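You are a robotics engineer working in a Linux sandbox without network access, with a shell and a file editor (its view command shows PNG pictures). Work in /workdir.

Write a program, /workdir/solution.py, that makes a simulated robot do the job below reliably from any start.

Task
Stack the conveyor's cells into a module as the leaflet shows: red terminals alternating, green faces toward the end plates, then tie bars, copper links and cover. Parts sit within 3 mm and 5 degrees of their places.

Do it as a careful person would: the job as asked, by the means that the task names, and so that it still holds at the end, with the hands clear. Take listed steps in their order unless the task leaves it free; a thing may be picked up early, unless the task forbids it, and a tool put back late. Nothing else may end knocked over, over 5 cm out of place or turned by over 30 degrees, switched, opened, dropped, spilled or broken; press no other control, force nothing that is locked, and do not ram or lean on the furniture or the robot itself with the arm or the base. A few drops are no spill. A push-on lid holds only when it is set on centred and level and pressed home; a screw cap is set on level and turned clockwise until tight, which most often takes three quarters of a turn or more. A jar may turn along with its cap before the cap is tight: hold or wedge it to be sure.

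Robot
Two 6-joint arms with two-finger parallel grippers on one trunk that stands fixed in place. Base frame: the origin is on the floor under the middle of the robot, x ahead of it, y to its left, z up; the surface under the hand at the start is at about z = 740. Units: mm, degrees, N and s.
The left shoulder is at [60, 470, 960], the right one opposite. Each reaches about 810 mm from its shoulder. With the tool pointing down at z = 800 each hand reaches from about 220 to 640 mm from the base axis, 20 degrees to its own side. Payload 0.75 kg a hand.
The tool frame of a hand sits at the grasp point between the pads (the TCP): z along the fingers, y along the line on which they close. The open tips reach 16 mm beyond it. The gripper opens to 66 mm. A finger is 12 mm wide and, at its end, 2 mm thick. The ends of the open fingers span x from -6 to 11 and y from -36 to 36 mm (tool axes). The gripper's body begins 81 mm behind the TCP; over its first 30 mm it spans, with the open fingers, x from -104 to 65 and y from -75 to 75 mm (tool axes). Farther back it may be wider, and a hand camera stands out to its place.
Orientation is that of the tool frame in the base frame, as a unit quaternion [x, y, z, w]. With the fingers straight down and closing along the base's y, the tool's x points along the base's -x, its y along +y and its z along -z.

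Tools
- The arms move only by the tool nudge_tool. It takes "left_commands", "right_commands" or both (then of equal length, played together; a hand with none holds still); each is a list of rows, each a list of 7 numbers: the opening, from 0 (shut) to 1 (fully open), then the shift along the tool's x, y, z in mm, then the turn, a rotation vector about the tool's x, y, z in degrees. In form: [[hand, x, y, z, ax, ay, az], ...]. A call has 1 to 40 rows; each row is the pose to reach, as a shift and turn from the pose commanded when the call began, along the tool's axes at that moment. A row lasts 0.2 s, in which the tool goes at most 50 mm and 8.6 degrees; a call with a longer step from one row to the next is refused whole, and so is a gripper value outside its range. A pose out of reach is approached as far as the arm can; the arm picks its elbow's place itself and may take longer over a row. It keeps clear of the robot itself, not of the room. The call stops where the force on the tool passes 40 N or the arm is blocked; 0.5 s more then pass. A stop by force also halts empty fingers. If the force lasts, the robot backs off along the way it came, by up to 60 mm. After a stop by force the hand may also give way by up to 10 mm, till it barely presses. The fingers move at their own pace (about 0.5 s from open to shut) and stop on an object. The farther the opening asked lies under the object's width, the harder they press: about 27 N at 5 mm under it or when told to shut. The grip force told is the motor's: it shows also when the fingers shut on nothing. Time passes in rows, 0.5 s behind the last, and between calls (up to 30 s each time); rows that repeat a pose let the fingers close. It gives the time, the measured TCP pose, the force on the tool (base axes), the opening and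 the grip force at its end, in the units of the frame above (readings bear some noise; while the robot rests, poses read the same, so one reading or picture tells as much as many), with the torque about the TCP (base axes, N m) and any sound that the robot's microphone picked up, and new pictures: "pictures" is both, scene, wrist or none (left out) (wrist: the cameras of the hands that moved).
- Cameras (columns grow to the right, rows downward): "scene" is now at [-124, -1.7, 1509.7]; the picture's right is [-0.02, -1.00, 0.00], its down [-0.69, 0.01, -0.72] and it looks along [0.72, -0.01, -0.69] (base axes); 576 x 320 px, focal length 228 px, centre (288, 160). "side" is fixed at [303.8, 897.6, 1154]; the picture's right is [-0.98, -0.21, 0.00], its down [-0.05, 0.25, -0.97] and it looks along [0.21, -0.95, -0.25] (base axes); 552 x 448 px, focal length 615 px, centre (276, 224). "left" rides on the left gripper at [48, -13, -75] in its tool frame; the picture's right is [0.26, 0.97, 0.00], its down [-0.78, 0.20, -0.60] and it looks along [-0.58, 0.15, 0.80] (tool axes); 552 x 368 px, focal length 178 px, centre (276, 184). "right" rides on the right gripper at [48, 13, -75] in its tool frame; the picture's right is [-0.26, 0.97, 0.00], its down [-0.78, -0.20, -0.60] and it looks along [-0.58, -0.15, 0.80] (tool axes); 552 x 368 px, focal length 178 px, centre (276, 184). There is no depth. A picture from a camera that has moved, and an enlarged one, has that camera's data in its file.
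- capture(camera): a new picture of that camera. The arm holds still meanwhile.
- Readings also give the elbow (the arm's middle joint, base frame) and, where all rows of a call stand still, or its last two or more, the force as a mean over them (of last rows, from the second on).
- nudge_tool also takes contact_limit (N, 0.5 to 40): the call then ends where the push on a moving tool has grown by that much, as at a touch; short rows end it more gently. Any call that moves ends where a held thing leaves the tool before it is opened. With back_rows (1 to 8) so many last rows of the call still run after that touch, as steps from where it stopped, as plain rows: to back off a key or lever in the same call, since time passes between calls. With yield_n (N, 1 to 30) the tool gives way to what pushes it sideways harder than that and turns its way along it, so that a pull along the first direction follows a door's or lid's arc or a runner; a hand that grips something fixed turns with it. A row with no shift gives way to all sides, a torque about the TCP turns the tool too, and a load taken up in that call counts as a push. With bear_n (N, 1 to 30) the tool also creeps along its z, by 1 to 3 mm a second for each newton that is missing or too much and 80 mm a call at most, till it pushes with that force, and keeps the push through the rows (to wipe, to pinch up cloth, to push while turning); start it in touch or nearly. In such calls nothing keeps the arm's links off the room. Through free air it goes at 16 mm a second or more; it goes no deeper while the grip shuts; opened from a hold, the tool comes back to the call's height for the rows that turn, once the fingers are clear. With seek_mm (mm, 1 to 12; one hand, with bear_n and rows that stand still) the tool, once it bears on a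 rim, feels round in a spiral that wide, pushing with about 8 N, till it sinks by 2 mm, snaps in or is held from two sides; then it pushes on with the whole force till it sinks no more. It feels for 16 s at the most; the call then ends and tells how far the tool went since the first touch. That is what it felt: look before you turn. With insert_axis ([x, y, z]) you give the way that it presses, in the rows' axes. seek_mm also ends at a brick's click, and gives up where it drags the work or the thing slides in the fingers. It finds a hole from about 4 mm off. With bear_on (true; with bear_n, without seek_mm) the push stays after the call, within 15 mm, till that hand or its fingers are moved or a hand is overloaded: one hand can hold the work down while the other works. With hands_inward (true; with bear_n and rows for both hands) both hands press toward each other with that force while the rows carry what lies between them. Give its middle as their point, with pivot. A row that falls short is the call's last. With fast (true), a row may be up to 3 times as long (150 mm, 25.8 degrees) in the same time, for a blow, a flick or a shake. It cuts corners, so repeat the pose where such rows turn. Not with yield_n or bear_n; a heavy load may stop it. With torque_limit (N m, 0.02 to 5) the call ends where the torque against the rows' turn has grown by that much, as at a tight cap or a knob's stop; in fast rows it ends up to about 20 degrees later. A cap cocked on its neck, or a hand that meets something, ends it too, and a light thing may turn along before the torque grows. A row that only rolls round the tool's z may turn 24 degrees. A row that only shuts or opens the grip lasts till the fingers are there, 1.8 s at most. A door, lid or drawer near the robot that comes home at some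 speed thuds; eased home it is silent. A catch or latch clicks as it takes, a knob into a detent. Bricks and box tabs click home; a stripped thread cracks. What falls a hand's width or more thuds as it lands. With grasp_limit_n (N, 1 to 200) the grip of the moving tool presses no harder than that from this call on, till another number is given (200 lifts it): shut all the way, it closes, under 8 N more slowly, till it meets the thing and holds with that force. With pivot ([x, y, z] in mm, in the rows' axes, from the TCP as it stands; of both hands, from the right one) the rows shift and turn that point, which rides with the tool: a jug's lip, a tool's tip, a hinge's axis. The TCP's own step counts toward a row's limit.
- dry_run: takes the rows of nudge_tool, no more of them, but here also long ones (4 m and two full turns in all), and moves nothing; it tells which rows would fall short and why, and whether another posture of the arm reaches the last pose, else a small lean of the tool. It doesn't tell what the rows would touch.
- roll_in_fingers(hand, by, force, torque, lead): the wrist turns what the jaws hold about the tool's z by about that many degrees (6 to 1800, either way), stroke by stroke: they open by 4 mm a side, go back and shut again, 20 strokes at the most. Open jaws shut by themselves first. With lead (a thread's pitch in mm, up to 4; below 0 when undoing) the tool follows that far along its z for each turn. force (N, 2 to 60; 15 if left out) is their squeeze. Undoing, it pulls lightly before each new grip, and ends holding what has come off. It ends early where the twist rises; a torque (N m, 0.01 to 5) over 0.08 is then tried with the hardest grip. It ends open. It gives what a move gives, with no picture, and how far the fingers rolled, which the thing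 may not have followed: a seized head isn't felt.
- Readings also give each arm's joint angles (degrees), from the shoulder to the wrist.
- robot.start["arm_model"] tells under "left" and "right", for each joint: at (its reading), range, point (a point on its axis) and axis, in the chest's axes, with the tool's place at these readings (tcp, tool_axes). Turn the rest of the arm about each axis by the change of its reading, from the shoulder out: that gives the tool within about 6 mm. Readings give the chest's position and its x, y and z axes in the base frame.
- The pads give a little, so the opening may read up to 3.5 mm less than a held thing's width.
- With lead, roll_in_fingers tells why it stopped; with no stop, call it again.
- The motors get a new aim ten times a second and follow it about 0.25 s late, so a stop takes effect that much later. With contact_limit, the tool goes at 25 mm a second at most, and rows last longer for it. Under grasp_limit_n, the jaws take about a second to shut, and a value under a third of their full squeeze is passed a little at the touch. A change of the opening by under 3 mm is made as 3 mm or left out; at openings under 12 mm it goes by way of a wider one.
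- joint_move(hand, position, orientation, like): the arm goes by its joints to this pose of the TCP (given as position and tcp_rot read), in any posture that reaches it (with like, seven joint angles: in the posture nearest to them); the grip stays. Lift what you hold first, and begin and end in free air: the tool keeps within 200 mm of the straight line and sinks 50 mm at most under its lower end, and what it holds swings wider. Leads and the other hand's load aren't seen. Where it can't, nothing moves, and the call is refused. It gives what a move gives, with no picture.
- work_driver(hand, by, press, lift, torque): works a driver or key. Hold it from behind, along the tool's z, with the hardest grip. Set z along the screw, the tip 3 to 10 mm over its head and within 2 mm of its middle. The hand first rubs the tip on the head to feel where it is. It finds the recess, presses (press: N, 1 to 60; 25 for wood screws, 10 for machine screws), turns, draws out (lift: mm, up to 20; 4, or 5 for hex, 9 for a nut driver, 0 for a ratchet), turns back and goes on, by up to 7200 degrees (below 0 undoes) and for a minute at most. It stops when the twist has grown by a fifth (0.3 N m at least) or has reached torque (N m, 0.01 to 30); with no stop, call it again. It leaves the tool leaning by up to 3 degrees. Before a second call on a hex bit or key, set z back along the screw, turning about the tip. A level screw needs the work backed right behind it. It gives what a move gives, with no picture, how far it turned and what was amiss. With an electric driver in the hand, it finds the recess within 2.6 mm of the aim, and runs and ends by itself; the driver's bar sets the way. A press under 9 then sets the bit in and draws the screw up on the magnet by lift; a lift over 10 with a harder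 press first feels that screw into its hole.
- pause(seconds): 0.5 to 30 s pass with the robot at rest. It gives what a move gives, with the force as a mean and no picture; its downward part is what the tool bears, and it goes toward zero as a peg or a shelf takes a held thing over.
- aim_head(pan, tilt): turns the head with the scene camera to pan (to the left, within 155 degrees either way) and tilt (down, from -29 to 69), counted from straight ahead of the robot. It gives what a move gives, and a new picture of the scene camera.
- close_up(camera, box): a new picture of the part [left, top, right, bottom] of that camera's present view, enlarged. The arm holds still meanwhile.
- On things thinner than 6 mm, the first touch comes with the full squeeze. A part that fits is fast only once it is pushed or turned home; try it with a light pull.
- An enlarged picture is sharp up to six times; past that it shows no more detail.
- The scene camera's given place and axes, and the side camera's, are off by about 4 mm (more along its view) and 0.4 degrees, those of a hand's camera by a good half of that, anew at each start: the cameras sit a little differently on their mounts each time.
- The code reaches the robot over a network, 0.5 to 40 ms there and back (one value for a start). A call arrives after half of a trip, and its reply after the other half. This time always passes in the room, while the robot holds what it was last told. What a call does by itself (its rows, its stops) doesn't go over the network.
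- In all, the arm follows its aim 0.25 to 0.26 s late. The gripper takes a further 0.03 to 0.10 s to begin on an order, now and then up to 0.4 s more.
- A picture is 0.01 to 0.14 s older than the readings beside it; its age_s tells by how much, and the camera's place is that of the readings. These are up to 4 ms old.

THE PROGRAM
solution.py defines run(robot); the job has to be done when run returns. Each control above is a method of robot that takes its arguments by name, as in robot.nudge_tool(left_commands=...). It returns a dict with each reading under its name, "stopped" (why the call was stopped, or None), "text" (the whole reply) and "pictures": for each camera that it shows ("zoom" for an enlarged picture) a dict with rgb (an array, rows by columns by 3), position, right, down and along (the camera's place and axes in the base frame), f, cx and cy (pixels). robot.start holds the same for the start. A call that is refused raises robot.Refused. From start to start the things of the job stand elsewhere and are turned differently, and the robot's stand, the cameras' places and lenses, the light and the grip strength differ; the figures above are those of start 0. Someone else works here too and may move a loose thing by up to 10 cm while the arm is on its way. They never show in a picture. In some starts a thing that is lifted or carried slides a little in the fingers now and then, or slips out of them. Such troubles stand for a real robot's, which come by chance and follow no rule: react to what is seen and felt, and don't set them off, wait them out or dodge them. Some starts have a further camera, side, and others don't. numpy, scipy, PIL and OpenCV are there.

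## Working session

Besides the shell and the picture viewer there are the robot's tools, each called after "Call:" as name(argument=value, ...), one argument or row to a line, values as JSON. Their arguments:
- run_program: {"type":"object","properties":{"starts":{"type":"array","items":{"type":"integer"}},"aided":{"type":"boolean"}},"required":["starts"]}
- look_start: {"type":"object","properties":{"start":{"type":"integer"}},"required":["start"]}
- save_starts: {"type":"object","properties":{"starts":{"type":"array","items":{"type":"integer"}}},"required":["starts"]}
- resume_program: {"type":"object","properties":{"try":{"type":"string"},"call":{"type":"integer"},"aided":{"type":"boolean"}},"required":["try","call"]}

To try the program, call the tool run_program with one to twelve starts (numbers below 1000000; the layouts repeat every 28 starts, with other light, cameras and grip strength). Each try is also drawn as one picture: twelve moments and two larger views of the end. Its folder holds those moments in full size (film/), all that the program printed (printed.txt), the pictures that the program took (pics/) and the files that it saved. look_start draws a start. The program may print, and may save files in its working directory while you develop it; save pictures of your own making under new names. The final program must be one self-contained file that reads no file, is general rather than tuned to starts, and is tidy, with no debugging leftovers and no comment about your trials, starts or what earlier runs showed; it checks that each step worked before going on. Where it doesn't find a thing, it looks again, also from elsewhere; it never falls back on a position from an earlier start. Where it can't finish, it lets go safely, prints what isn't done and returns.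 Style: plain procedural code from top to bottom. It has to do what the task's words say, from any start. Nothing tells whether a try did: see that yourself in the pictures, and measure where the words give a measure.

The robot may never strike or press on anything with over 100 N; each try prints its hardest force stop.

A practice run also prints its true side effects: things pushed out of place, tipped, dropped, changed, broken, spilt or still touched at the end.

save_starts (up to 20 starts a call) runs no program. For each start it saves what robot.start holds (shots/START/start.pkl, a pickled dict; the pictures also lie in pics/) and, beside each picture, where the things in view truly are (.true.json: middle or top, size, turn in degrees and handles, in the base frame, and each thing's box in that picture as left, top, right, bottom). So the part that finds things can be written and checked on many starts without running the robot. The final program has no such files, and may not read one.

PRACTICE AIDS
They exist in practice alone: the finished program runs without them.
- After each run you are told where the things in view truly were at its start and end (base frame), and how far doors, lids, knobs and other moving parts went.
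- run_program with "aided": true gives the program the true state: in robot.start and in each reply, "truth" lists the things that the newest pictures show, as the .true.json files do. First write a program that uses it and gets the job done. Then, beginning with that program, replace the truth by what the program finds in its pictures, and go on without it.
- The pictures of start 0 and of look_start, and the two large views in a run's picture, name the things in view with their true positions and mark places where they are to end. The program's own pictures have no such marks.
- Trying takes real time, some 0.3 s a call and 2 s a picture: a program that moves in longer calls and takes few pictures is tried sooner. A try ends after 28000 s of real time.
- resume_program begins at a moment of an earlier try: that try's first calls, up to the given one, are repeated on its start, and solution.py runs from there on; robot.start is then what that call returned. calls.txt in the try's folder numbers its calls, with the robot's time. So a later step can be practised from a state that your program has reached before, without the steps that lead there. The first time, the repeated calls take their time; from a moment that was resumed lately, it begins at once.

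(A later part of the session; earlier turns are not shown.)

```bash
cd /workdir && cat hand.py
```

```text
from plan import *

def level_under(job, T):
    """The height of what carries a part at this place: the conveyor, the stack, the fixture's floor, the cover's glass or the table."""
    x, y, _ = apply(inv(job.base.pose), T[:3, 3])
    if ((job.conveyor[0, :2] < (x, y)) & ((x, y) < job.conveyor[1, :2])).all():
        return BELT
    if abs(x) < 75 and -PLATE_Y - 9 < y < (min(len(job.stack), 10) - 5) * PITCH:
        return TABLE + FLOOR + 95
    on_glass = any((np.abs(apply(inv(cover.pose), T[:3, 3])[:2]) < COVER.body[-1, 1, :2]).all() for cover in loose(job, COVER))
    return TABLE + FLOOR * (on_glass or abs(x) < 75 and -145 < y < 175)

def loose(job, kind):
    return [thing for thing in job.things if thing.kind is kind and not thing.fixed]

def lose(job, thing):
    print('LOST', thing.kind.name, thing.pose[:3, 3])  #dbg
    job.things, job.lost, job.searched = apart_from(job.things, thing), apart_from(job.lost, thing) + [thing], False

def sight(job, arm, thing):
    """Measures a loose thing by the hand's camera. If it is not where it was thought to be, it is lost."""
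    pic = wrist_picture(job, arm, outline(thing), 35)
    cov = doubt(pic, thing.pose) + (spread(4, 3) if lean_of(thing.pose) > 1 else spread((3, 3, 1), 0.3, 3))
    T, share, _ = best_fit([pic], looks(thing.kind, thing.pose), thing.pose, cov, solids(apart_from(job.things, thing)))
    print('  sight', round(share, 2), difference(T, thing.pose))  #dbg
    if share <= max(thing.kind.share, 0.55):
        job.misses.append(part(thing.kind, thing.pose))
        lose(job, thing)
        raise Mishap(f'the {thing.kind.name} is no longer there')
    thing.pose = T if lean_of(T) > 2 else upright(T, T[2, 3])

def play_in_grip(arm, *sizes):
    """Covariance of a held thing's pose, from how far it may shift along the tool's axes and turn about them at the pads.
    It may also slide down, and stay askew if it was taken so."""
    T = tool(arm)
    A = lever(arm.held.pose[:3, 3] - apply(T, (0, 0, 12))) @ np.kron(np.eye(2), T[:3, :3])
    return A @ np.diag(np.square(sizes)) @ A.T + spread((0, 0, 3), 0, 0.6 * min(arm.grasp.yaw, 15))

def sight_held(job, arm, pic):
    """Measures how the held thing lies in the fingers; if that agrees with how it was gripped, both count. Tells whether it was found."""
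    thing, gripped = arm.held, tool(arm) @ arm.gripped
    cov, others = play_in_grip(arm, 2, 1, 2, 0.3, 2.5, 1.2), solids(apart_from(job.things, thing))
    T, share, information = best_fit([pic], looks(thing.kind, gripped), gripped, cov, others)
    for drop in np.arange(0, max(overlap(thing.kind, inv(arm.grip)) - 12, 1), 10):
        if share < 0.72:
            wide = play_in_grip(arm, 6, 2, 6, 1, 12, 4)
            wider = best_fit([pic], looks(thing.kind, gripped), lifted(thing.pose, -drop), wide, others, 12)
            if wider[1] > share + 0.08:
                (T, share, information), cov = wider, wide
    if share < 0.8 * thing.kind.share:
        print('  held not seen', round(share, 2), arm.gap)  #dbg
        return False
    kept = play_in_grip(arm, 0.8, 1.5, 0.8, 0.4, 0.4, 1.8)
    miss, precision = difference(T, gripped), np.linalg.inv(2 * np.linalg.inv(information + np.linalg.inv(cov)) + kept)
    print('  held', round(share, 2), difference(inv(tool(arm)) @ T, arm.gripped), np.sqrt(np.diag(np.linalg.inv(information + np.linalg.inv(cov)))), round(miss @ precision @ miss), arm.gap)  #dbg
    if miss @ precision @ miss < 20:
        T = moved(gripped, kept @ precision @ miss)
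    else:
        arm.gripped = inv(tool(arm)) @ T
    thing.pose, arm.grip = T, inv(tool(arm)) @ T
    return True

def sight_module(job, arm, mates, points):
    """Finds the module by the hand's camera, which corrects the arm's place, and then each of the mates in it."""
    pic, fixed = wrist_picture(job, arm, points, 25), [thing for thing in job.things if thing.fixed]
    origin = job.base.pose
    T, share, information = best_fit([pic], group(fixed, origin), origin, doubt(pic, origin), solids(apart_from(job.things, *fixed)))
    print('  module', round(share, 2), difference(T, origin), np.sqrt(np.diag(np.linalg.inv(information + np.linalg.inv(doubt(pic, origin))))))  #dbg
    if share > 0.4:
        pic['pose'], arm.offset = origin @ inv(T) @ pic['pose'], origin @ inv(T) @ arm.offset
        note(job, job.reply)
    for mate in mates:
        T, share, _ = fit([pic], mate.kind, mate.pose, spread((0.5, 0.5, 0.2), 0.3), solids(apart_from(job.things, mate)))
        print('  mate', round(share, 2), difference(T, mate.pose))  #dbg
        if share > 0.4:
            mate.pose = T
    return pic

def sink(job, arm, depth, wiggle=0):
    """Lowers the tool by the shoulder alone, which keeps it best in line. Tells how far it fell short.
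    With a wiggle, the wrist circles and the tool rolls to and fro by so many degrees, so that a caught end finds its way in."""
    height, step = tool(arm)[2, 3], np.eye(6)[1] * depth / -slopes(arm)[2, 1]
    rows = np.arange(1, 31 if wiggle else 5)
    swell = np.interp(rows, (0, 4, 8, 24, 30), (0, 0, 1, 1, 0)) * (wiggle > 0)
    waves = np.sin(2 * np.pi * (rows[:, None] / (6, 6, 6, 8, 8, 5) + (0, 0, 0, 0, 0.25, 0))) * (0, 0, 0, 0.65, 0.75, wiggle + PLAY[5])
    path = centres(arm, arm.q + np.outer(np.minimum(rows / (0.75 * len(rows)), 1), step))
    send(job, arm, np.vstack([path + np.sign(step) * PLAY + swell[:, None] * waves, path[-1]]))
    print('  sink', round(depth, 1), round(height - tool(arm)[2, 3], 1))  #dbg
    return depth - height + tool(arm)[2, 3]

def lower(job, arm, goal):
    """Brings the held thing down till it stands; on the conveyor it tries to either side of a rail. Tells whether it came to the goal's height."""
    in_lane = abs(goal[2, 3] - BELT) < 5

    def height():
        return arm.held.pose[2, 3] - goal[2, 3]
    for shift in (0, -3.5, 3.5)[:3 if in_lane else 1]:
        aim, stalls = goal @ pose(shift * Y) @ inv(arm.grip), 0
        if shift:
            glide(job, arm, lifted(tool(arm), 8), lifted(aim, 14), speed=50, learn=False)
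        glide(job, arm, lifted(aim, 5))
        hunt(job, arm, lifted(aim, 4), goal[:3, 3], (1.5, 5, 2, 1, 1, 1) if goal[2, 3] > BELT - 5 else (5, 5, 2, 1, 1, 3), 4)
        for _ in range(5):
            stalls += sink(job, arm, np.clip(height(), 1, 12) + 3) > 1.5
            if stalls > (height() > 4):
                break
        print('  set', difference(arm.held.pose, goal))  #dbg
        if not 4.5 < height() < 12:
            break
    return height() < 7

def let_go(job, arm, gap, distance):
    """Opens the fingers and draws them off. As they slide along a cell that stands on edge, they let it down toward its foot."""
    free = lifted(tool(arm), 20)
    if arm.held and arm.held.kind is CELL and not slipped(arm):
        free = rising(CELL, tool(arm) @ arm.grip)[5] @ backed(inv(arm.grip), overlap(CELL, inv(arm.grip)) - 7)
    arm.held = None
    set_gap(job, arm, gap)
    glide(job, arm, free, backed(free, distance), speed=70, learn=False)

def leave(job, arm, goal):
    """Lowers the held thing onto a spot close below and lets it go. A spot that proves to be taken is shunned from then on."""
    thing = arm.held
    if not lower(job, arm, goal):
        job.furniture.append((goal, np.array([((-10, -10, 0), (10, 10, thing.pose[2, 3] - goal[2, 3]))])))
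        glide(job, arm, lifted(tool(arm), 20), learn=False)
        raise Mishap('the spot is taken')
    thing.pose = upright(thing.pose, goal[2, 3])
    thing.stops.append(thing.pose)
    let_go(job, arm, arm.grasp.gap, 30)

def convey(job, arm, T, high=90):
    """Carries the held thing to where the tool is at T. A cell is looked at on the way, as it can slide far without leaving the fingers;
    one that has slid to the ground, or swung out of sight, is left there."""
    thing, grip, (room, legs) = arm.held, arm.grip, way_to(job, arm, T, high)

    def watch(q):
        if not sight_held(job, arm, wrist_picture(job, arm, outline(thing))):
            lose(job, thing)
            let_go(job, arm, arm.grasp.gap, 30)
            raise Mishap(f'the {thing.kind.name} has swung round in the fingers')
        drop = (apply(tool(arm, q) @ grip, thing.kind.boxes[0]) - apply(thing.pose, thing.kind.boxes[0]))[:, 2].max()
        print('  watch %.1f %.1f' % (drop, (tool(arm, q) - tool(arm))[2, 3]), thing.pose[:3, 3])  #dbg
        if drop > np.clip(room - 4, 8, 16):
            below = upright(thing.pose, level_under(job, thing.pose))
            if (thing.pose - below)[2, 3] < 4 and lean_of(thing.pose) < 6:
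                leave(job, arm, below)
            raise Mishap(f'the {thing.kind.name} hangs too low')
    follow(job, arm, legs, 110, watch=watch if thing.kind is CELL else None)

def give_up(job, arm):
    """Stands the hand's thing on whatever is below, unless it has slipped out already, and leaves it to be looked for."""
    thing = arm.held
    lose(job, thing)
    if not slipped(arm):
        attempt(lower, job, arm, upright(thing.pose, level_under(job, thing.pose)))
    let_go(job, arm, arm.grasp.width + thing.kind.ease, 30)

def pinch(job, arm, thing, grasp):
    """Brings the open fingers round a thing and shuts them."""
    arm.opening, expected, depth = grasp.gap / 66, thing.pose, max(overlap(thing.kind, grasp.hold) - 2, 25)
    travel(job, arm, backed(thing.pose @ grasp.reach, depth + 25))
    sight(job, arm, thing)
    need((np.abs(difference(thing.pose, expected)) < 10).all(), f'the {thing.kind.name} stands otherwise than thought')
    goal = thing.pose @ grasp.reach
    tips = apply(goal, (0, 0, 12))
    try:
        glide(job, arm, backed(goal, depth), backed(goal, 4))
        hunt(job, arm, backed(goal, 4), tips, (1.5, 1.5, 3, 1.5, 1.5, 1.5), 6)
        need(hunt(job, arm, goal, tips, (1.5, 1.5, 0.8, 1.5, 1.5, 1.5)) < 5, 'something is in the way of the fingers')
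    except Mishap:
        lose(job, thing)
        glide(job, arm, backed(tool(arm), depth + 25), learn=False)
        raise
    set_gap(job, arm, 0)

def lift(job, arm, thing, grasp, grip):
    """Lifts a pinched thing a little, which should lie at `grip` in the tool's frame."""
    arm.held, arm.grasp, arm.source, arm.grip, arm.gripped = thing, grasp, thing.pose, grip, grip
    need(not slipped(arm), 'the fingers have shut on nothing')
    glide(job, arm, lifted(tool(arm), 25), speed=60)
    if not sight_held(job, arm, wrist_picture(job, arm, outline(thing))):
        give_up(job, arm)
        raise Mishap(f'the {thing.kind.name} does not lie rightly in the fingers')
    if overlap(thing.kind, inv(arm.grip)) < overlap(thing.kind, inv(grip)) - 12:
        leave(job, arm, arm.source)
        raise Mishap(f'the {thing.kind.name} has slid in the fingers')

def take(job, arm, thing, grasp):
    pinch(job, arm, thing, grasp)
    miss = difference(inv(tool(arm)) @ thing.pose @ grasp.reach, pose())
    print('  gap', arm.gap, job.reply[arm.name + '_finger_force'], miss)  #dbg
    lift(job, arm, thing, grasp, moved(pose(), miss * (1, 0, 1, 0, 1, 0)) @ inv(grasp.hold))

def tip_up(job, arm, thing, grasp, slip):
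    need(arm.gap > grasp.width - 3, 'the fingers have shut on nothing')
    stages = rising(thing.kind, thing.pose)
    poses, thing.pose = swing(stages, grasp.hold, slip), stages[-1]
    glide(job, arm, *poses[1:], speed=50, learn=False)
    hunt(job, arm, poses[-1], apply(poses[-1], (0, 0, 12)), (2, 2, 1.5, 3, 3, 3), 4)
    wrist_picture(job, arm, outline(thing)); print('  swung', arm.gap)  #dbg

def stand_up(job, arm, thing, grasp, slip):
    """Tips a toppled thing back onto its foot. A plate is then lifted by its lug; a cell is left to be looked for."""
    pinch(job, arm, thing, grasp)
    print('  gap', arm.gap, difference(tool(arm), thing.pose @ grasp.hold))  #dbg
    job.misses.append(part(thing.kind, thing.pose))
    if attempt(tip_up, job, arm, thing, grasp, slip) and thing.kind is PLATE:
        lift(job, arm, thing, grasp, inv(tool(arm)) @ thing.pose)
    else:
        lose(job, thing)
        let_go(job, arm, grasp.gap, 30)

def set_down(job, arm, goal, dragged=False):
    """Stands the held thing on a free spot."""
    thing = arm.held
    if dragged:
        follow(job, arm, [slide(arm, arm.q, goal)], 50, learn=False)
        print('  slid', difference(thing.pose, goal), job.reply[arm.name + '_force'])  #dbg
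    else:
        convey(job, arm, lifted(goal, 20) @ inv(arm.grip))
    sight_held(job, arm, wrist_picture(job, arm, outline(thing)))
    leave(job, arm, goal)

def mated(slot, seat, play):
    """A seat that follows the pins, studs or lugs of its mates as they were last seen, but for the play on them."""
    if not slot.mates:
        return seat
    a, b = np.array([apply(mate.pose @ inv(mate.home), point) for mate, point in zip(slot.mates, slot.points)])
    swing = np.cross(unit(slot.points[1] - slot.points[0]), unit(b - a))[2]
    shift = ((a + b) / 2 - np.mean(slot.points, 0))[:2]
    return moved(seat, np.r_[shift - np.clip(shift, -play, play), 0, 0, 0, np.degrees(swing)])

def elbow_room(neighbour, along):
    """How far beyond its seat a cell is set down, as it slides toward its neighbour when it is let go."""
    return np.clip(0.7 - 0.5 * (neighbour.pose - neighbour.home)[:3, 3] @ along, -0.8, 1.4)

def inspect(job, arm, things):
    """Measures parts that stand in the module against the fixture, or against the full stack. Tells whether the first was found."""
    origin, fixed = job.base.pose, [job.base] + (job.stack if len(job.stack) >= 10 else [])
    pic = wrist_picture(job, arm, np.vstack([outline(job.base), outline(things[0])]), 5)
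    T, share, information = best_fit([pic], group(fixed, origin), origin, doubt(pic, origin), solids(apart_from(job.things, *fixed)))
    pic['pose'], shares = origin @ inv(T) @ pic['pose'], []
    print('  base', round(share, 2), difference(T, origin), np.sqrt(np.diag(np.linalg.inv(information + np.linalg.inv(doubt(pic, T))))))  #dbg
    for thing in things:
        T, share, _ = best_fit([pic], looks(thing.kind, thing.pose), thing.pose, spread((1.5, 1.5, 0.1), 0.05, 1), solids(apart_from(job.things, thing)))
        print('  RESULT' if thing is things[0] else '    other', thing.kind.name, round(share, 2), difference(T, thing.home)[[0, 1, 5]])  #dbg
        shares.append(share)
        if share > 0.45:
            thing.pose = T
    return shares[0] > 0.45

def insert(job, arm, slot, seat):
    """Brings the held thing over its seat, lowers it till it has entered, centres it there and leaves it."""
    thing, along = arm.held, job.base.pose[:3, 1]
    side, top = 4 * along * (thing.kind is CELL), slot.entries[0]
    if thing.kind is CELL:
        seat = pose(along * elbow_room(job.stack[-1], along)) @ seat

    def goal(rise, shift=0, play=0):
        return pose(rise * Z + shift) @ mated(slot, seat, play) @ inv(arm.grip)

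    def above(rise):
        return (tool(arm) - goal(rise))[2, 3]

    def poised(T):
        """The pose from which the shoulder alone lowers the tool to T."""
        need(strain(reading_for(arm, T)) < 4, f'as the {thing.kind.name} lies in the fingers, its seat is out of reach')
        return tool(arm, reading_for(arm, T) + np.eye(6)[1] * 2 / slopes(arm)[2, 1])

    def look():
        points = [outline(thing), apply(seat, thing.kind.edges[::5, :3])] + [outline(job.base)] * (len(job.stack) < 2)
        pic = sight_module(job, arm, slot.mates, np.vstack(points))
        need(sight_held(job, arm, pic), f'the {thing.kind.name} is not seen in the fingers')

    def higher_end():
        ends = np.outer((-1, 1), X) * thing.kind.boxes[0, 1, 0]
        return (apply(thing.pose, ends) - apply(seat, ends))[:, 2].max()

    def ceiling(entry, margin):
        q = reading_for(arm, goal(entry + 2))
        return q[1] - margin if too_heavy(q, load(arm) + 1) else 90

    def enter(entry, again):
        mouth, depth = seat[:3, 3] + entry * Z, min(entry - 2, 7)
        glide(job, arm, goal(entry + 4, side), speed=50, learn=not again, high=ceiling(entry, 0.7))
        for _ in range(3):
            aim = poised(goal(entry, side))
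            before = reading_for(arm, aim)
            hunt(job, arm, aim, mouth, slot.tolerance, 8)
            look()
            if np.linalg.norm(difference(poised(goal(entry, side)), tool(arm, before))[:3]) < 1.5:
                break
        hunt(job, arm, poised(goal(entry, side)), mouth, slot.tolerance)
        print('  before', difference(thing.pose, lifted(mated(slot, seat, 0), entry)), arm.q)  #dbg
        sink(job, arm, above(entry - depth), np.degrees(2.5 / thing.kind.edges[:, 0].max()) * (again or thing.kind is PLATE))
        if thing.kind is PLATE:
            look()
        print('  entered', difference(thing.pose, lifted(mated(slot, seat, 0), entry)), higher_end() - entry)  #dbg
        return above(entry) < -0.5 * depth and (thing.kind is not PLATE or higher_end() < entry - 4)

    def centre():
        for rise in np.arange(2.5, above(0) - 2.5, 11)[::-1]:
            glide(job, arm, goal(rise), speed=40, learn=False)
            if above(rise) > 6:
                print('  JAM', rise, above(rise))  #dbg
                look()
                return False
        push = 0
        for count in range(3 + (thing.kind is CELL)):
            hunt(job, arm, poised(goal(0, push, 0.6)), seat[:3, 3], slot.centring, 5)
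            sink(job, arm, above(0) + 2.5)
            look()
            miss = difference(thing.pose, mated(slot, seat, 0.6))
            print('  down', miss)  #dbg
            if np.linalg.norm(miss[:2] / slot.centring[:2]) < 2.2:
                break
            push = -side / 4 * min(count * miss[:3] @ along, 5)
        return higher_end() < 5.5
    convey(job, arm, goal(top + 14, slot.aside * along), ceiling(top, 2))
    look()
    if slot.aside:
        glide(job, arm, goal(top + 14, side), high=ceiling(top, 0.7))
    for entry in slot.entries:
        if not any(enter(entry, count > 0) and (entry > slot.entries[-1] or centre()) for count in range(6)):
            glide(job, arm, goal(top + 4, side), speed=40, learn=False)
            raise Mishap(f'the {thing.kind.name} does not go in')
    thing.pose = thing.home = min(slot.homes, key=lambda home: np.abs(home - seat).sum())
    let_go(job, arm, arm.grasp.width + thing.kind.ease, 90)
```

```bash
cd /workdir && cat find.py models.py
```

```text
from hand import *
PARTS = ((CELL, 8), (PLATE, 2), (COVER, 1), (BAR, 2), (LINK, 7))
VIEWS = [(0, 0, 0, 220), (60, 25, 0, 200), (120, 10, 20, 200), (60, 0, -20, 180), (0, 35, 0, 260), (-60, 10, 20, 200), (-120, 20, -20, 200), (-60, 0, 0, 260)]
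ATTITUDES = [((0, 0), (0, 0)), ((0, 0), (-50, 50)), ((-50, -8), (-12, 12)), ((8, 50), (-12, 12)), ((-100, -65), (-20, 20)), ((65, 100), (-20, 20))]
DICE = np.random.default_rng(2)

def nearest_arm(job, point):
    return min(job.arms, key=lambda arm: np.linalg.norm(shoulder(arm.name) - point))

def view_from(job, arm, middle, yaw, lean, roll, height):
    """Takes the hand to where its camera looks down on a point."""
    out = unit((middle - shoulder(arm.name)) * [1, 1, 0])
    R = turn(lean * np.cross(out, Z) + roll * out) @ turn((yaw + np.degrees(np.arctan2(out[1], out[0]))) * Z) @ DOWN
    ray = R @ (-0.3, 0, 1)
    T = pose(middle + ray * (max(middle[2] + height, TABLE + 260) - middle[2]) / ray[2] - R @ MOUNT[arm.name][:3, 3], R)
    T[2, 3] = max(T[2, 3], TABLE + 205)
    poses = pose(np.outer(np.arange(0, 200, 8), -out)) @ T
    easy = strain(reading_for(arm, poses)) < -4
    need(easy.any(), 'the viewpoint is out of reach')
    make_room(job, arm)
    travel(job, arm, poses[easy.argmax()])

def calibrate(job, arm, things, origin):
    """Finds the arm's errors from pictures of things whose places are known. Tells whether enough of them served."""
    model, sights = group(things, origin), []
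    corners = apply(origin, model.edges[::10, :3])

    def misses(error):
        return np.concatenate([error / ERRORS] + [root @ difference(seen, camera(arm, q, error)) for q, seen, root in sights])
    for view in VIEWS:
        if not attempt(view_from, job, arm, np.r_[corners[:, :2].mean(0), np.median(corners[:, 2])], *view):
            continue
        pic = wrist_picture(job, arm, corners, 30)
        fitted, share, information = best_fit([pic], model, origin, doubt(pic, origin), solids(apart_from(job.things, *things)))
        print(' ', arm.name, round(share, 2), difference(fitted, origin).round(1))  #dbg
        if share > 0.5:
            A = lever(origin[:3, 3] - pic['pose'][:3, 3])
            cov = np.linalg.inv(A.T @ information @ A + 1e-4 * np.eye(6)) + spread(0.3, 0.1)
            sights.append((arm.q, origin @ inv(fitted) @ pic['pose'], np.linalg.cholesky(np.linalg.inv(cov)).T))
            result = least_squares(misses, arm.error, loss='soft_l1', f_scale=2)
            arm.error, arm.spread = result.x, np.linalg.inv(result.jac.T @ result.jac)
    print(arm.error.round(2), misses(arm.error)[15:].std())  #dbg
    return len(sights) >= 3

def overview(job):
    return scene_pictures(job, apply(job.base.pose, [(0, 390, 100), (50, 0, 20), (30, -400, 0)]), 850)

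def work_area(job):
    return job.base.pose[:2, 3] - (260, 700), job.base.pose[:2, 3] + (380, 700)

def mark_green(job, pics):
    """Takes the two cells whose sides have shown the most green for the green ones."""
    for cell, pic in product(loose(job, CELL), pics):
        points, eye = apply(cell.pose, list(product((-50, -25, 0, 25, 50), [14], (55, 65, 74)))), pic['pose'][:3, 3]
        if unit(eye - points[0]) @ cell.pose[:3, 1] > 0.25:
            cell.olive = max(cell.olive, (colour_at([pic], points, COLOURS.index('olive')) * ~hidden(eye, points, solids(job.things))).mean())
    cells = sorted((thing for thing in job.things + job.lost if thing.kind is CELL), key=lambda cell: -cell.olive)
    for rank, cell in enumerate(cells):
        cell.green = rank < 2 and cell.olive > 0.3
    job.greens = sum(cell.green for cell in cells)

def survey(job, pan, tilt):
    """Finds the fixture and the parts by the scene camera. Tells whether it saw the fixture and the conveyor's cells."""
    job.scene = {**as_picture(job.robot.aim_head(pan=pan, tilt=tilt)['pictures']['scene']), 'doubt': spread(5, 0.4)}
    job.things, job.lost = detect([job.scene], BASE, TABLE, ((150, -800), (900, 600)), 1), []
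    if not job.things:
        return False
    base = job.base = job.things[0]
    pics = scene_pictures(job, [base.pose[:3, 3] + (0, 15, 20)], 450)
    T = best_fit(pics, BASE, base.pose, doubt(pics[0], base.pose))[0]
    base.pose, base.fixed = upright(T, TABLE), True
    job.scene.update(pose=base.pose @ inv(T) @ job.scene['pose'], doubt=spread(1, 0.08))
    pics = overview(job)
    for kind, count in PARTS:
        found = detect(pics, kind, BELT if kind is CELL else TABLE, work_area(job), count, job.things)
        print(kind.name, len(found))  #dbg
        job.things += found
        job.lost += [part(kind, base.pose @ pose((200, -100, 0))) for _ in range(count - len(found))]
    if len(loose(job, CELL)) < 5:
        return False
    mark_green(job, pics)
    furnish(job, loose(job, CELL))
    return True

def furnish(job, cells):
    """Marks out the conveyor with its end stop, the leaflet behind the parts, and the free table top."""
    frame = job.base.pose
    belt = apply(inv(frame), np.vstack([outline(cell) for cell in cells]))
    parts = apply(inv(frame), np.vstack([outline(thing) for thing in job.things if thing.kind is not CELL]))
    back = max(parts[parts[:, 1] > -200, 0].max(), 230)
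    leaflet = [((back + 10 + x, -220, 0), (back + 40 + x, 320, 1.5 * x)) for x in range(0, 200, 10)]
    lo, hi = job.conveyor = np.array([belt.min(0) - (45, 32, 50), np.r_[belt.max(0)[:2] + (45, 60), belt[:, 2].min() + 8]])
    job.furniture.append((frame, np.array([job.conveyor, (lo, (hi[0], lo[1] + 28, hi[2] + 12))] + leaflet)))
    row = [cell.pose[1, 3] for cell in cells]
    lanes = [cell.pose @ pose((x, 0, 0), turn(yaw * Z)) for cell in cells for x in range(-75, 76, 25) for yaw in (0, 180)]
    job.lanes = np.array([lane for lane in lanes if min(row) - 5 < lane[1, 3] < max(row) + 5])
    xs = np.arange(-112, -300, -3)
    uv = np.rint(project(job.scene, apply(frame, list(product(xs, range(-300, 101, 20), [0]))))).astype(int).clip(0, 2 * job.scene['centre'].astype(int))
    shade = np.median(job.scene['smooth'][uv[:, 1], uv[:, 0]].sum(1).reshape(len(xs), -1), 1)
    job.table = np.array([(xs[(shade[2:] - shade[:-2]).argmin()] + 12, parts[:, 1].min()), (back, hi[1])])
    print('table', job.table.round().tolist(), 'green', [round(float(cell.olive), 2) for cell in cells])  #dbg

def discredit(job, kind, T):
    """What the merit of a find loses because a close look has shown no such thing there."""
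    return 0.2 * sum(miss.kind is kind and np.linalg.norm((miss.pose - T)[:3, 3]) < 12 for miss in job.misses)

def regain(job, thing, T):
    print('FOUND', thing.kind.name, T[:3, 3], round(lean_of(T)), difference(T, thing.pose))  #dbg
    thing.pose, thing.merit, job.things, job.lost = T, 1, job.things + [thing], apart_from(job.lost, thing)

def resting_place(pics, bare, kind, guess, roll, pitch, ground):
    """The pose round a guess, rolled and pitched within ranges and resting on a height map, at which a thing best covers its colours."""
    points, (lo, hi) = shell(kind.boxes[:1], 30), np.transpose([roll, pitch])
    steps = np.c_[DICE.normal(size=(5000, 3)) * 50, DICE.uniform(lo, hi, (5000, 2))]
    for _ in range(8):
        steps[:, 3:] = steps[:, 3:].clip(lo, hi)
        rotations = turn(steps[:, 2:3] * Z) @ guess[:3, :3] @ turn(steps[:, 4:] * Y)
        poses = tipped(kind, pose(guess[:3, 3] + steps[:, :3] * (1, 1, 0), rotations), steps[:, 3])
        poses = pose(-np.outer(headroom(ground, poses, points), Z)) @ poses
        heights = poses[:, 2] @ np.r_[points.mean(0), 1]
        order = np.argsort((np.linalg.norm(steps[:, :3], axis=1) + heights) / 1500 - coverage(bare, kind, poses) - 0.3 * marking(pics, kind, poses))[:24]
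        steps = np.vstack([steps[order], np.repeat(steps[order], 20, 0) + DICE.normal(size=(480, 5)) * (0.4 * steps[order].std(0) + 1)])
    return poses[order[0]]

def track_down(job, pics, thing):
    """Looks for a lost thing round its last place: standing level or on a step or, if it is tall, leaning or toppled to either side."""
    kind, others, ground = thing.kind, solids(job.things), cv2.erode(relief(job, job.things)[0], np.ones((11, 11)))
    bare, below, finds = [unexplained(pic, kind, others[1:]) for pic in pics], upright(thing.pose, level_under(job, thing.pose)), []
    places = [resting_place(pics, bare, kind, below, *ranges, ground) for ranges in ATTITUDES[:None if kind.hinges else 2]]
    starts = [(upright(T, level_under(job, T)), 0.3, size) for T, size in ((below, 20), (places[0], 8))] + [(T, 5, 6) for T in [below, thing.pose] + places]
    for start, play, size in starts:
        T = best_fit(pics, looks(kind, start), start, spread((size, size, play), play, size), others)[0]
        fits = [fit(pics, looks(kind, start), T @ pose(rotation=turn(yaw * Z)), spread((3, 3, play / 2), play / 2, 2), others) for yaw in (0, 180)]
        T, share, _ = max(fits, key=lambda result: result[1])
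        sunk = np.clip(level_under(job, T) - T[2, 3] - 2, 0, 8)
        finds.append((share + 0.07 * (play < 1) - 0.03 * sunk - discredit(job, kind, T), coverage(bare, kind, T[None])[0], T))
        print('  trace', play, np.round(finds[-1][:2], 2), T[:3, 3].round(), T[2, :2], start[:3, 3].round(), start[2, :2], coverage(bare, kind, start[None]), marking(pics, kind, start[None]))  #dbg
    fullest = max(0.4, *(covered for _, covered, _ in finds))
    merit, T = max(((share * min(covered / fullest + 0.3, 1), T) for share, covered, T in finds), key=lambda find: find[0])
    job.trace = merit, T  #dbg
    if merit > max(kind.share, 0.55) + 0.05 and not any(other.kind is kind and same(kind, other.pose, T) for other in job.things):
        regain(job, thing, T if lean_of(T) > 2 else upright(T, T[2, 3]))

def recognise(job, pics):
    """Gives the lost parts the places at which the pictures show new things of their kinds."""
    for thing in job.lost:
        if thing.merit:
            track_down(job, pics, thing)
    for (kind, _), level in product(PARTS, (TABLE, BELT, TABLE + FLOOR, TABLE + FLOOR + 95)):
        count = sum(thing.kind is kind for thing in job.lost)
        for new in detect(pics, kind, level, work_area(job), count + 1, job.things) if count else ():
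            lost = [thing for thing in job.lost if thing.kind is kind]
            if lost and abs(level_under(job, new.pose) - level) < 5 and new.merit - discredit(job, kind, new.pose) > 0.9 * kind.share:
                regain(job, min(lost, key=lambda thing: np.linalg.norm(thing.pose[:2, 3] - new.pose[:2, 3])), new.pose)
    mark_green(job, pics)

def review(job, thing, view):
    """Takes a close look at a loose thing from above."""
    arm = nearest_arm(job, thing.pose[:3, 3])
    view_from(job, arm, thing.pose[:3, 3], *view)
    sight(job, arm, thing)

def wanting(job):
    return bool(job.lost) or job.greens < 2

def search(job):
    """Looks for lost parts and for the green faces: by the scene camera and by the hands' cameras from several sides, in turns."""
    job.searched, places = True, apply(job.base.pose, list(product((200, -100), (-350, -100, 150, 400), [0])))
    for view in VIEWS[::2]:
        if not wanting(job):
            break
        for arm in job.arms:
            attempt(park, job, arm)
        recognise(job, overview(job) + scene_pictures(job, [thing.pose[:3, 3] for thing in job.lost if thing.merit], 450))
        hint = upright(job.lost[-1].pose, TABLE)[:3, 3] if job.lost else job.lanes[:, :3, 3].mean(0)
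        for middle in sorted([hint, *places], key=lambda place: np.linalg.norm(place - hint)):
            arm = nearest_arm(job, middle)
            if wanting(job) and attempt(view_from, job, arm, middle, *view[:3], 300):
                recognise(job, [wrist_picture(job, arm, middle[None], 600)])
from vis import *
DARK, LIGHT, RED, BLUE = (-1, -1, -1), (1, 1, 1), (1, -0.7, -0.7), (-1, -0.1, 0.6)
TEAL, GREEN, COPPER, GOLDEN, ORANGE = (-1, 0.65, 0.3), (-1, 0.3, -0.7), (1, 0, -1), (0.3, 1, -1), (1, -0.1, -1)
COLOURS = ['red', 'copper', 'teal', 'dark', 'grey', 'olive', 'blue', 'dim']
TABLE, BELT, FLOOR, RAILS, POSTS, DECK, PITCH, PLATE_Y = 740.0, 790.0, 24.0, 13.2, 39.4, 92.5, 26.87, 117.2

def span(sign, a, b):
    return min(sign * a, sign * b), max(sign * a, sign * b)

def base_model():
    """The fixture; its origin lies on the table under the middle of the module."""
    boxes = [((-100.8, -148.6, 0), (100.8, 179.2, 15.6)), ((-74.3, -144.6, 15.6), (74.3, 174.6, FLOOR))]
    edges = [box(*boxes[0], ANY, 8, 1, 0.3, True), box(*boxes[1], TEAL, 5, foot=True)]
    for s in (-1, 1):
        x0, x1 = span(s, 74, 83.4)
        for y0, y1 in ((-PLATE_Y + 13.3, PLATE_Y - 13.3), (PLATE_Y + 13.3, 173)):
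            boxes.append(((x0, y0, 15.6), (x1, y1, 37.2)))
            edges.append(box(*boxes[-1], GREEN, 5, 1))
        x0, x1 = span(s, 75.4, 97)
        for y in (-PLATE_Y, PLATE_Y):
            boxes.append(((x0, y - 13.3, 15.6), (x1, y + 13.3, 63.4)))
            edges += [box(*boxes[-1], DARK, 2.5, 1.5), rectangle(*span(s, 75.4, 87.5), y - 4.1, y + 4.1, 63.4, DARK, 2.5)]
    for k in range(8):
        corners = [(-83.5, (k - 3.5) * PITCH + y, z) for y, z in ((-8.6, 19.8), (8.6, 19.8), (8.6, 36.5), (-8.6, 36.5))]
        edges.append(patch(corners, -X, (0.3, -1, -0.1) if k % 2 else (1, -0.6, -0.2), 3, 0.6 if k % 2 else 1))
    return np.vstack(edges), np.array(boxes)

def cell_model():
    """Origin under the middle, x toward the red terminal; a green face is on the side of +y."""
    boxes = [((-73.8, -13.25, 0), (73.8, 13.25, 91.2))]
    edges = [box(*boxes[0], BLUE, 5, 0.3, 0.7, foot=True),
             rectangle(14.35, 32.1, -8.65, 8.65, 91.2, (1, 1, 0.3), 2.5), rectangle(-11.65, 11.65, -7, 7, 91.2, (-1, 0, 0.5), 2.5)]
    for s in (-1, 1):
        x0, x1 = span(s, 39.6, 72.25)
        boxes += [((x0, -12.15, 91.2), (x1, 12.15, 93.5)), ((56 * s - 9.15, -8.8, 93.5), (56 * s + 9.15, 8.8, 95.35)),
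                  ((56 * s - 2.9, -2.9, 95.35), (56 * s + 2.9, 2.9, 103.5))]
        edges += [box(*boxes[-3], RED if s > 0 else DARK, 2.5, 0.5, foot=True),
                  box(*boxes[-2], (-0.2, 1, 1) if s > 0 else LIGHT, 2.5, 0.3, foot=True),
                  line((-39, 12.05 * s, 91.2), (39, 12.05 * s, 91.2), s * Y, Z, Z, (1, 0.4, 0.3), 2.5)]
    return np.vstack(edges), np.array(boxes)

def plate_model():
    """Origin under the middle, x along it."""
    boxes = [((-74, -9, 0), (74, 9, DECK)), ((74, -3, 0), (85.7, 3, 60)), ((-85.7, -3, 0), (-74, 3, 60)), ((-11, -4, DECK), (11, 4, 124.6))]
    edges = [box(*boxes[0], ANY, 5, 0.3, 0.7, True), box(*boxes[1], ANY, 4, 1, 0.7, True), box(*boxes[2], ANY, 4, 1, 0.7, True), box(*boxes[3], ANY, 2.5, 2, 0.7)]
    for s in (-1, 1):
        boxes.append(((26 * s - 2.6, -2.6, DECK), (26 * s + 2.6, 2.6, 108.5)))
        edges += [rod((26 * s, 0, DECK), 3, 14, ANY, 3, weight=0.5), ring(np.array((0, 4 * s, 112.5)), 3.2, DARK, 12, normal=s * Y),
                  rectangle(36.75 * s, 53.45 * s, -6.3, 6.3, DECK, DARK, 2), rectangle(55.7 * s, 70.4 * s, -6.3, 6.3, DECK, DARK, 2),
                  line((-74, 9 * s, DECK), (74, 9 * s, DECK), s * Y, Z, Z, ANY, 5, 0.7)]
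    return np.vstack(edges), np.array(boxes)

def bar_model():
    boxes = [((-128, -7.8, 0), (128, 7.8, 10))]
    edges = [box(*boxes[0], DARK, 3, foot=True)] + [ring(np.array((s * 117.2, 0, 10)), 4, ANY, weight=0.5) for s in (-1, 1)]
    return np.vstack(edges), np.array(boxes)

def link_model(colour):
    sheet = box((-24.5, -10, 0), (24.5, 10, 1.6), colour, 1.5, 0.3, foot=True)
    edges = [sheet[np.abs(sheet[:, 0]) > 5]]
    for s in (-1, 1):
        arch = ring(np.array((0, 10 * s, 5.4)), 5, colour, 24, normal=s * Y)
        arch = arch[arch[:, 2] > 5.5]
        arch[:, 12:15], arch[:, 6:9] = arch[:, 6:9], unit(arch[:, 6:9] + s * Y)
        edges += [hole((13.45 * s, 0, 1.6), 4.5, 1.6, colour, 24), arch]
    return np.vstack(edges), np.array([((-4.8, -10, 0), (4.8, 10, 8)), ((-3, -10, 0), (3, 10, 10))])

def cover_model():
    boxes = [((-40.4, -9.2, 21.1), (40.4, 9.2, 39.5))]
    edges = [box(*boxes[0], ORANGE, 3, 2, foot=True), box((-133.9, -76.2, 20), (133.9, 76.2, 21.1), ORANGE, 5, foot=True),
             rectangle(-130.3, 130.3, -72.6, 72.6, 21.1, (-1, 0.1, 1), 5)]
    for s in (-1, 1):
        for u in (-1, 1):
            (x0, x1), (y0, y1) = span(s, 110.9, 124.5), span(u, 40.4, 76.3)
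            boxes.append(((x0, y0, 0), (x1, y1, 18.5)))
            edges.append(box(*boxes[-1], ORANGE, 3, 0.5, 0.7, True))
    return np.vstack(edges), np.array(boxes)

def marks(colour, weight, xs, ys, zs):
    """Points of a part that show a colour, or with a negative weight must not show it."""
    points = list(product(xs, ys, zs))
    return [(*point, COLOURS.index(colour), weight / len(points)) for point in points]

def kind(name, model, share, yaws, skin, *groups, glass=()):
    """A kind of part. A true fit finds at least `share` of its edges; a search starts from the first of its marks.
    Its `boxes` hide what lies behind them, the first in the colours of its `skin`; its `body` also has what can be seen through."""
    edges, boxes = model
    return SimpleNamespace(name=name, edges=edges, boxes=boxes, body=np.array([*boxes, *glass]), share=share, yaws=yaws,
                           skin=[COLOURS.index(colour) for colour in skin], marks=np.vstack(groups))

BASE = kind('base', base_model(), 0.55, np.arange(-30, 31, 3), ['teal'],
            marks('teal', 1, (0, -50, 66), (15, -136, -60, 90, 166), [FLOOR]),
            marks('teal', -1, (0, -50, 66), (-154, 186), [FLOOR]), marks('teal', -1, (-88, 100), (-60, 15, 90), [FLOOR]))
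CELL = kind('cell', cell_model(), 0.45, np.arange(0, 360, 5), ['blue', 'olive', 'red'],
            marks('red', 0.5, (69, 43), (0, -9, 9), [93.5]), marks('dark', 0.5, (-69, -43), (0, -9, 9), [93.5]),
            marks('dark', -1, (-30, -15, 0), (-6, 6), [91.2]), marks('red', -1, (30, 0, -30), [0], [91.2]))
PLATE = kind('end plate', plate_model(), 0.65, np.arange(0, 360, 4), ['dim'],
             marks('dark', 0.5, (63, 45, -45, -63), [0], [92]), marks('grey', 0.5, (-64, -32, 0, 32, 64), [0], (15, 45, 75)),
             marks('dark', -1, (-15, 15), [0], (80, 92)), marks('grey', -0.3, (-84, 84), [0], (80, 100)))
BAR = kind('tie bar', bar_model(), 0.78, np.arange(0, 180, 2.5), ['dark'],
           marks('dark', 1, (0, -122, -90, -60, -30, 30, 60, 90, 122), [0], [7]),
           marks('dark', -1, (-100, -50, 0, 50, 100), (-17, 17), [5]), marks('dark', -1, (-138, 138), [0], [5]))
LINK = kind('copper link', link_model(COPPER), 0.6, np.arange(0, 180, 10), ['copper'],
            marks('copper', 0.2, (0, -6, 6), (0, -6, 6), [3]), marks('copper', 0.8, (-21, -11, 11, 21), (-7, 7), [1.6]),
            marks('copper', -1, (-19, 19), (-16, 16), [1.6]), marks('copper', -1, (-31, 31), (-5, 5), [1.6]))
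COVER = kind('cover', cover_model(), 0.6, np.arange(0, 180, 4), ['copper'],
             marks('copper', 0.6, (0, -34, -17, 17, 34), [0], [33.5]), marks('copper', 0.4, (-118, 118), (-58, 58), [9.5]),
             marks('copper', -1, (-56, 56), [0], [27.5]), marks('copper', -1, (-25, 25), (-35, 35), [21.5]),
             glass=[((-133.9, -76.2, 18.5), (133.9, 76.2, 21.1))])
LINK_ON_CELLS = SimpleNamespace(edges=link_model(GOLDEN)[0], boxes=LINK.boxes)

def looks(kind, T):
    """The model of a kind at a pose: over the cells' red and black a link shows other colour steps than over the table."""
    return LINK_ON_CELLS if kind is LINK and T[2, 3] > TABLE + 100 else kind
```

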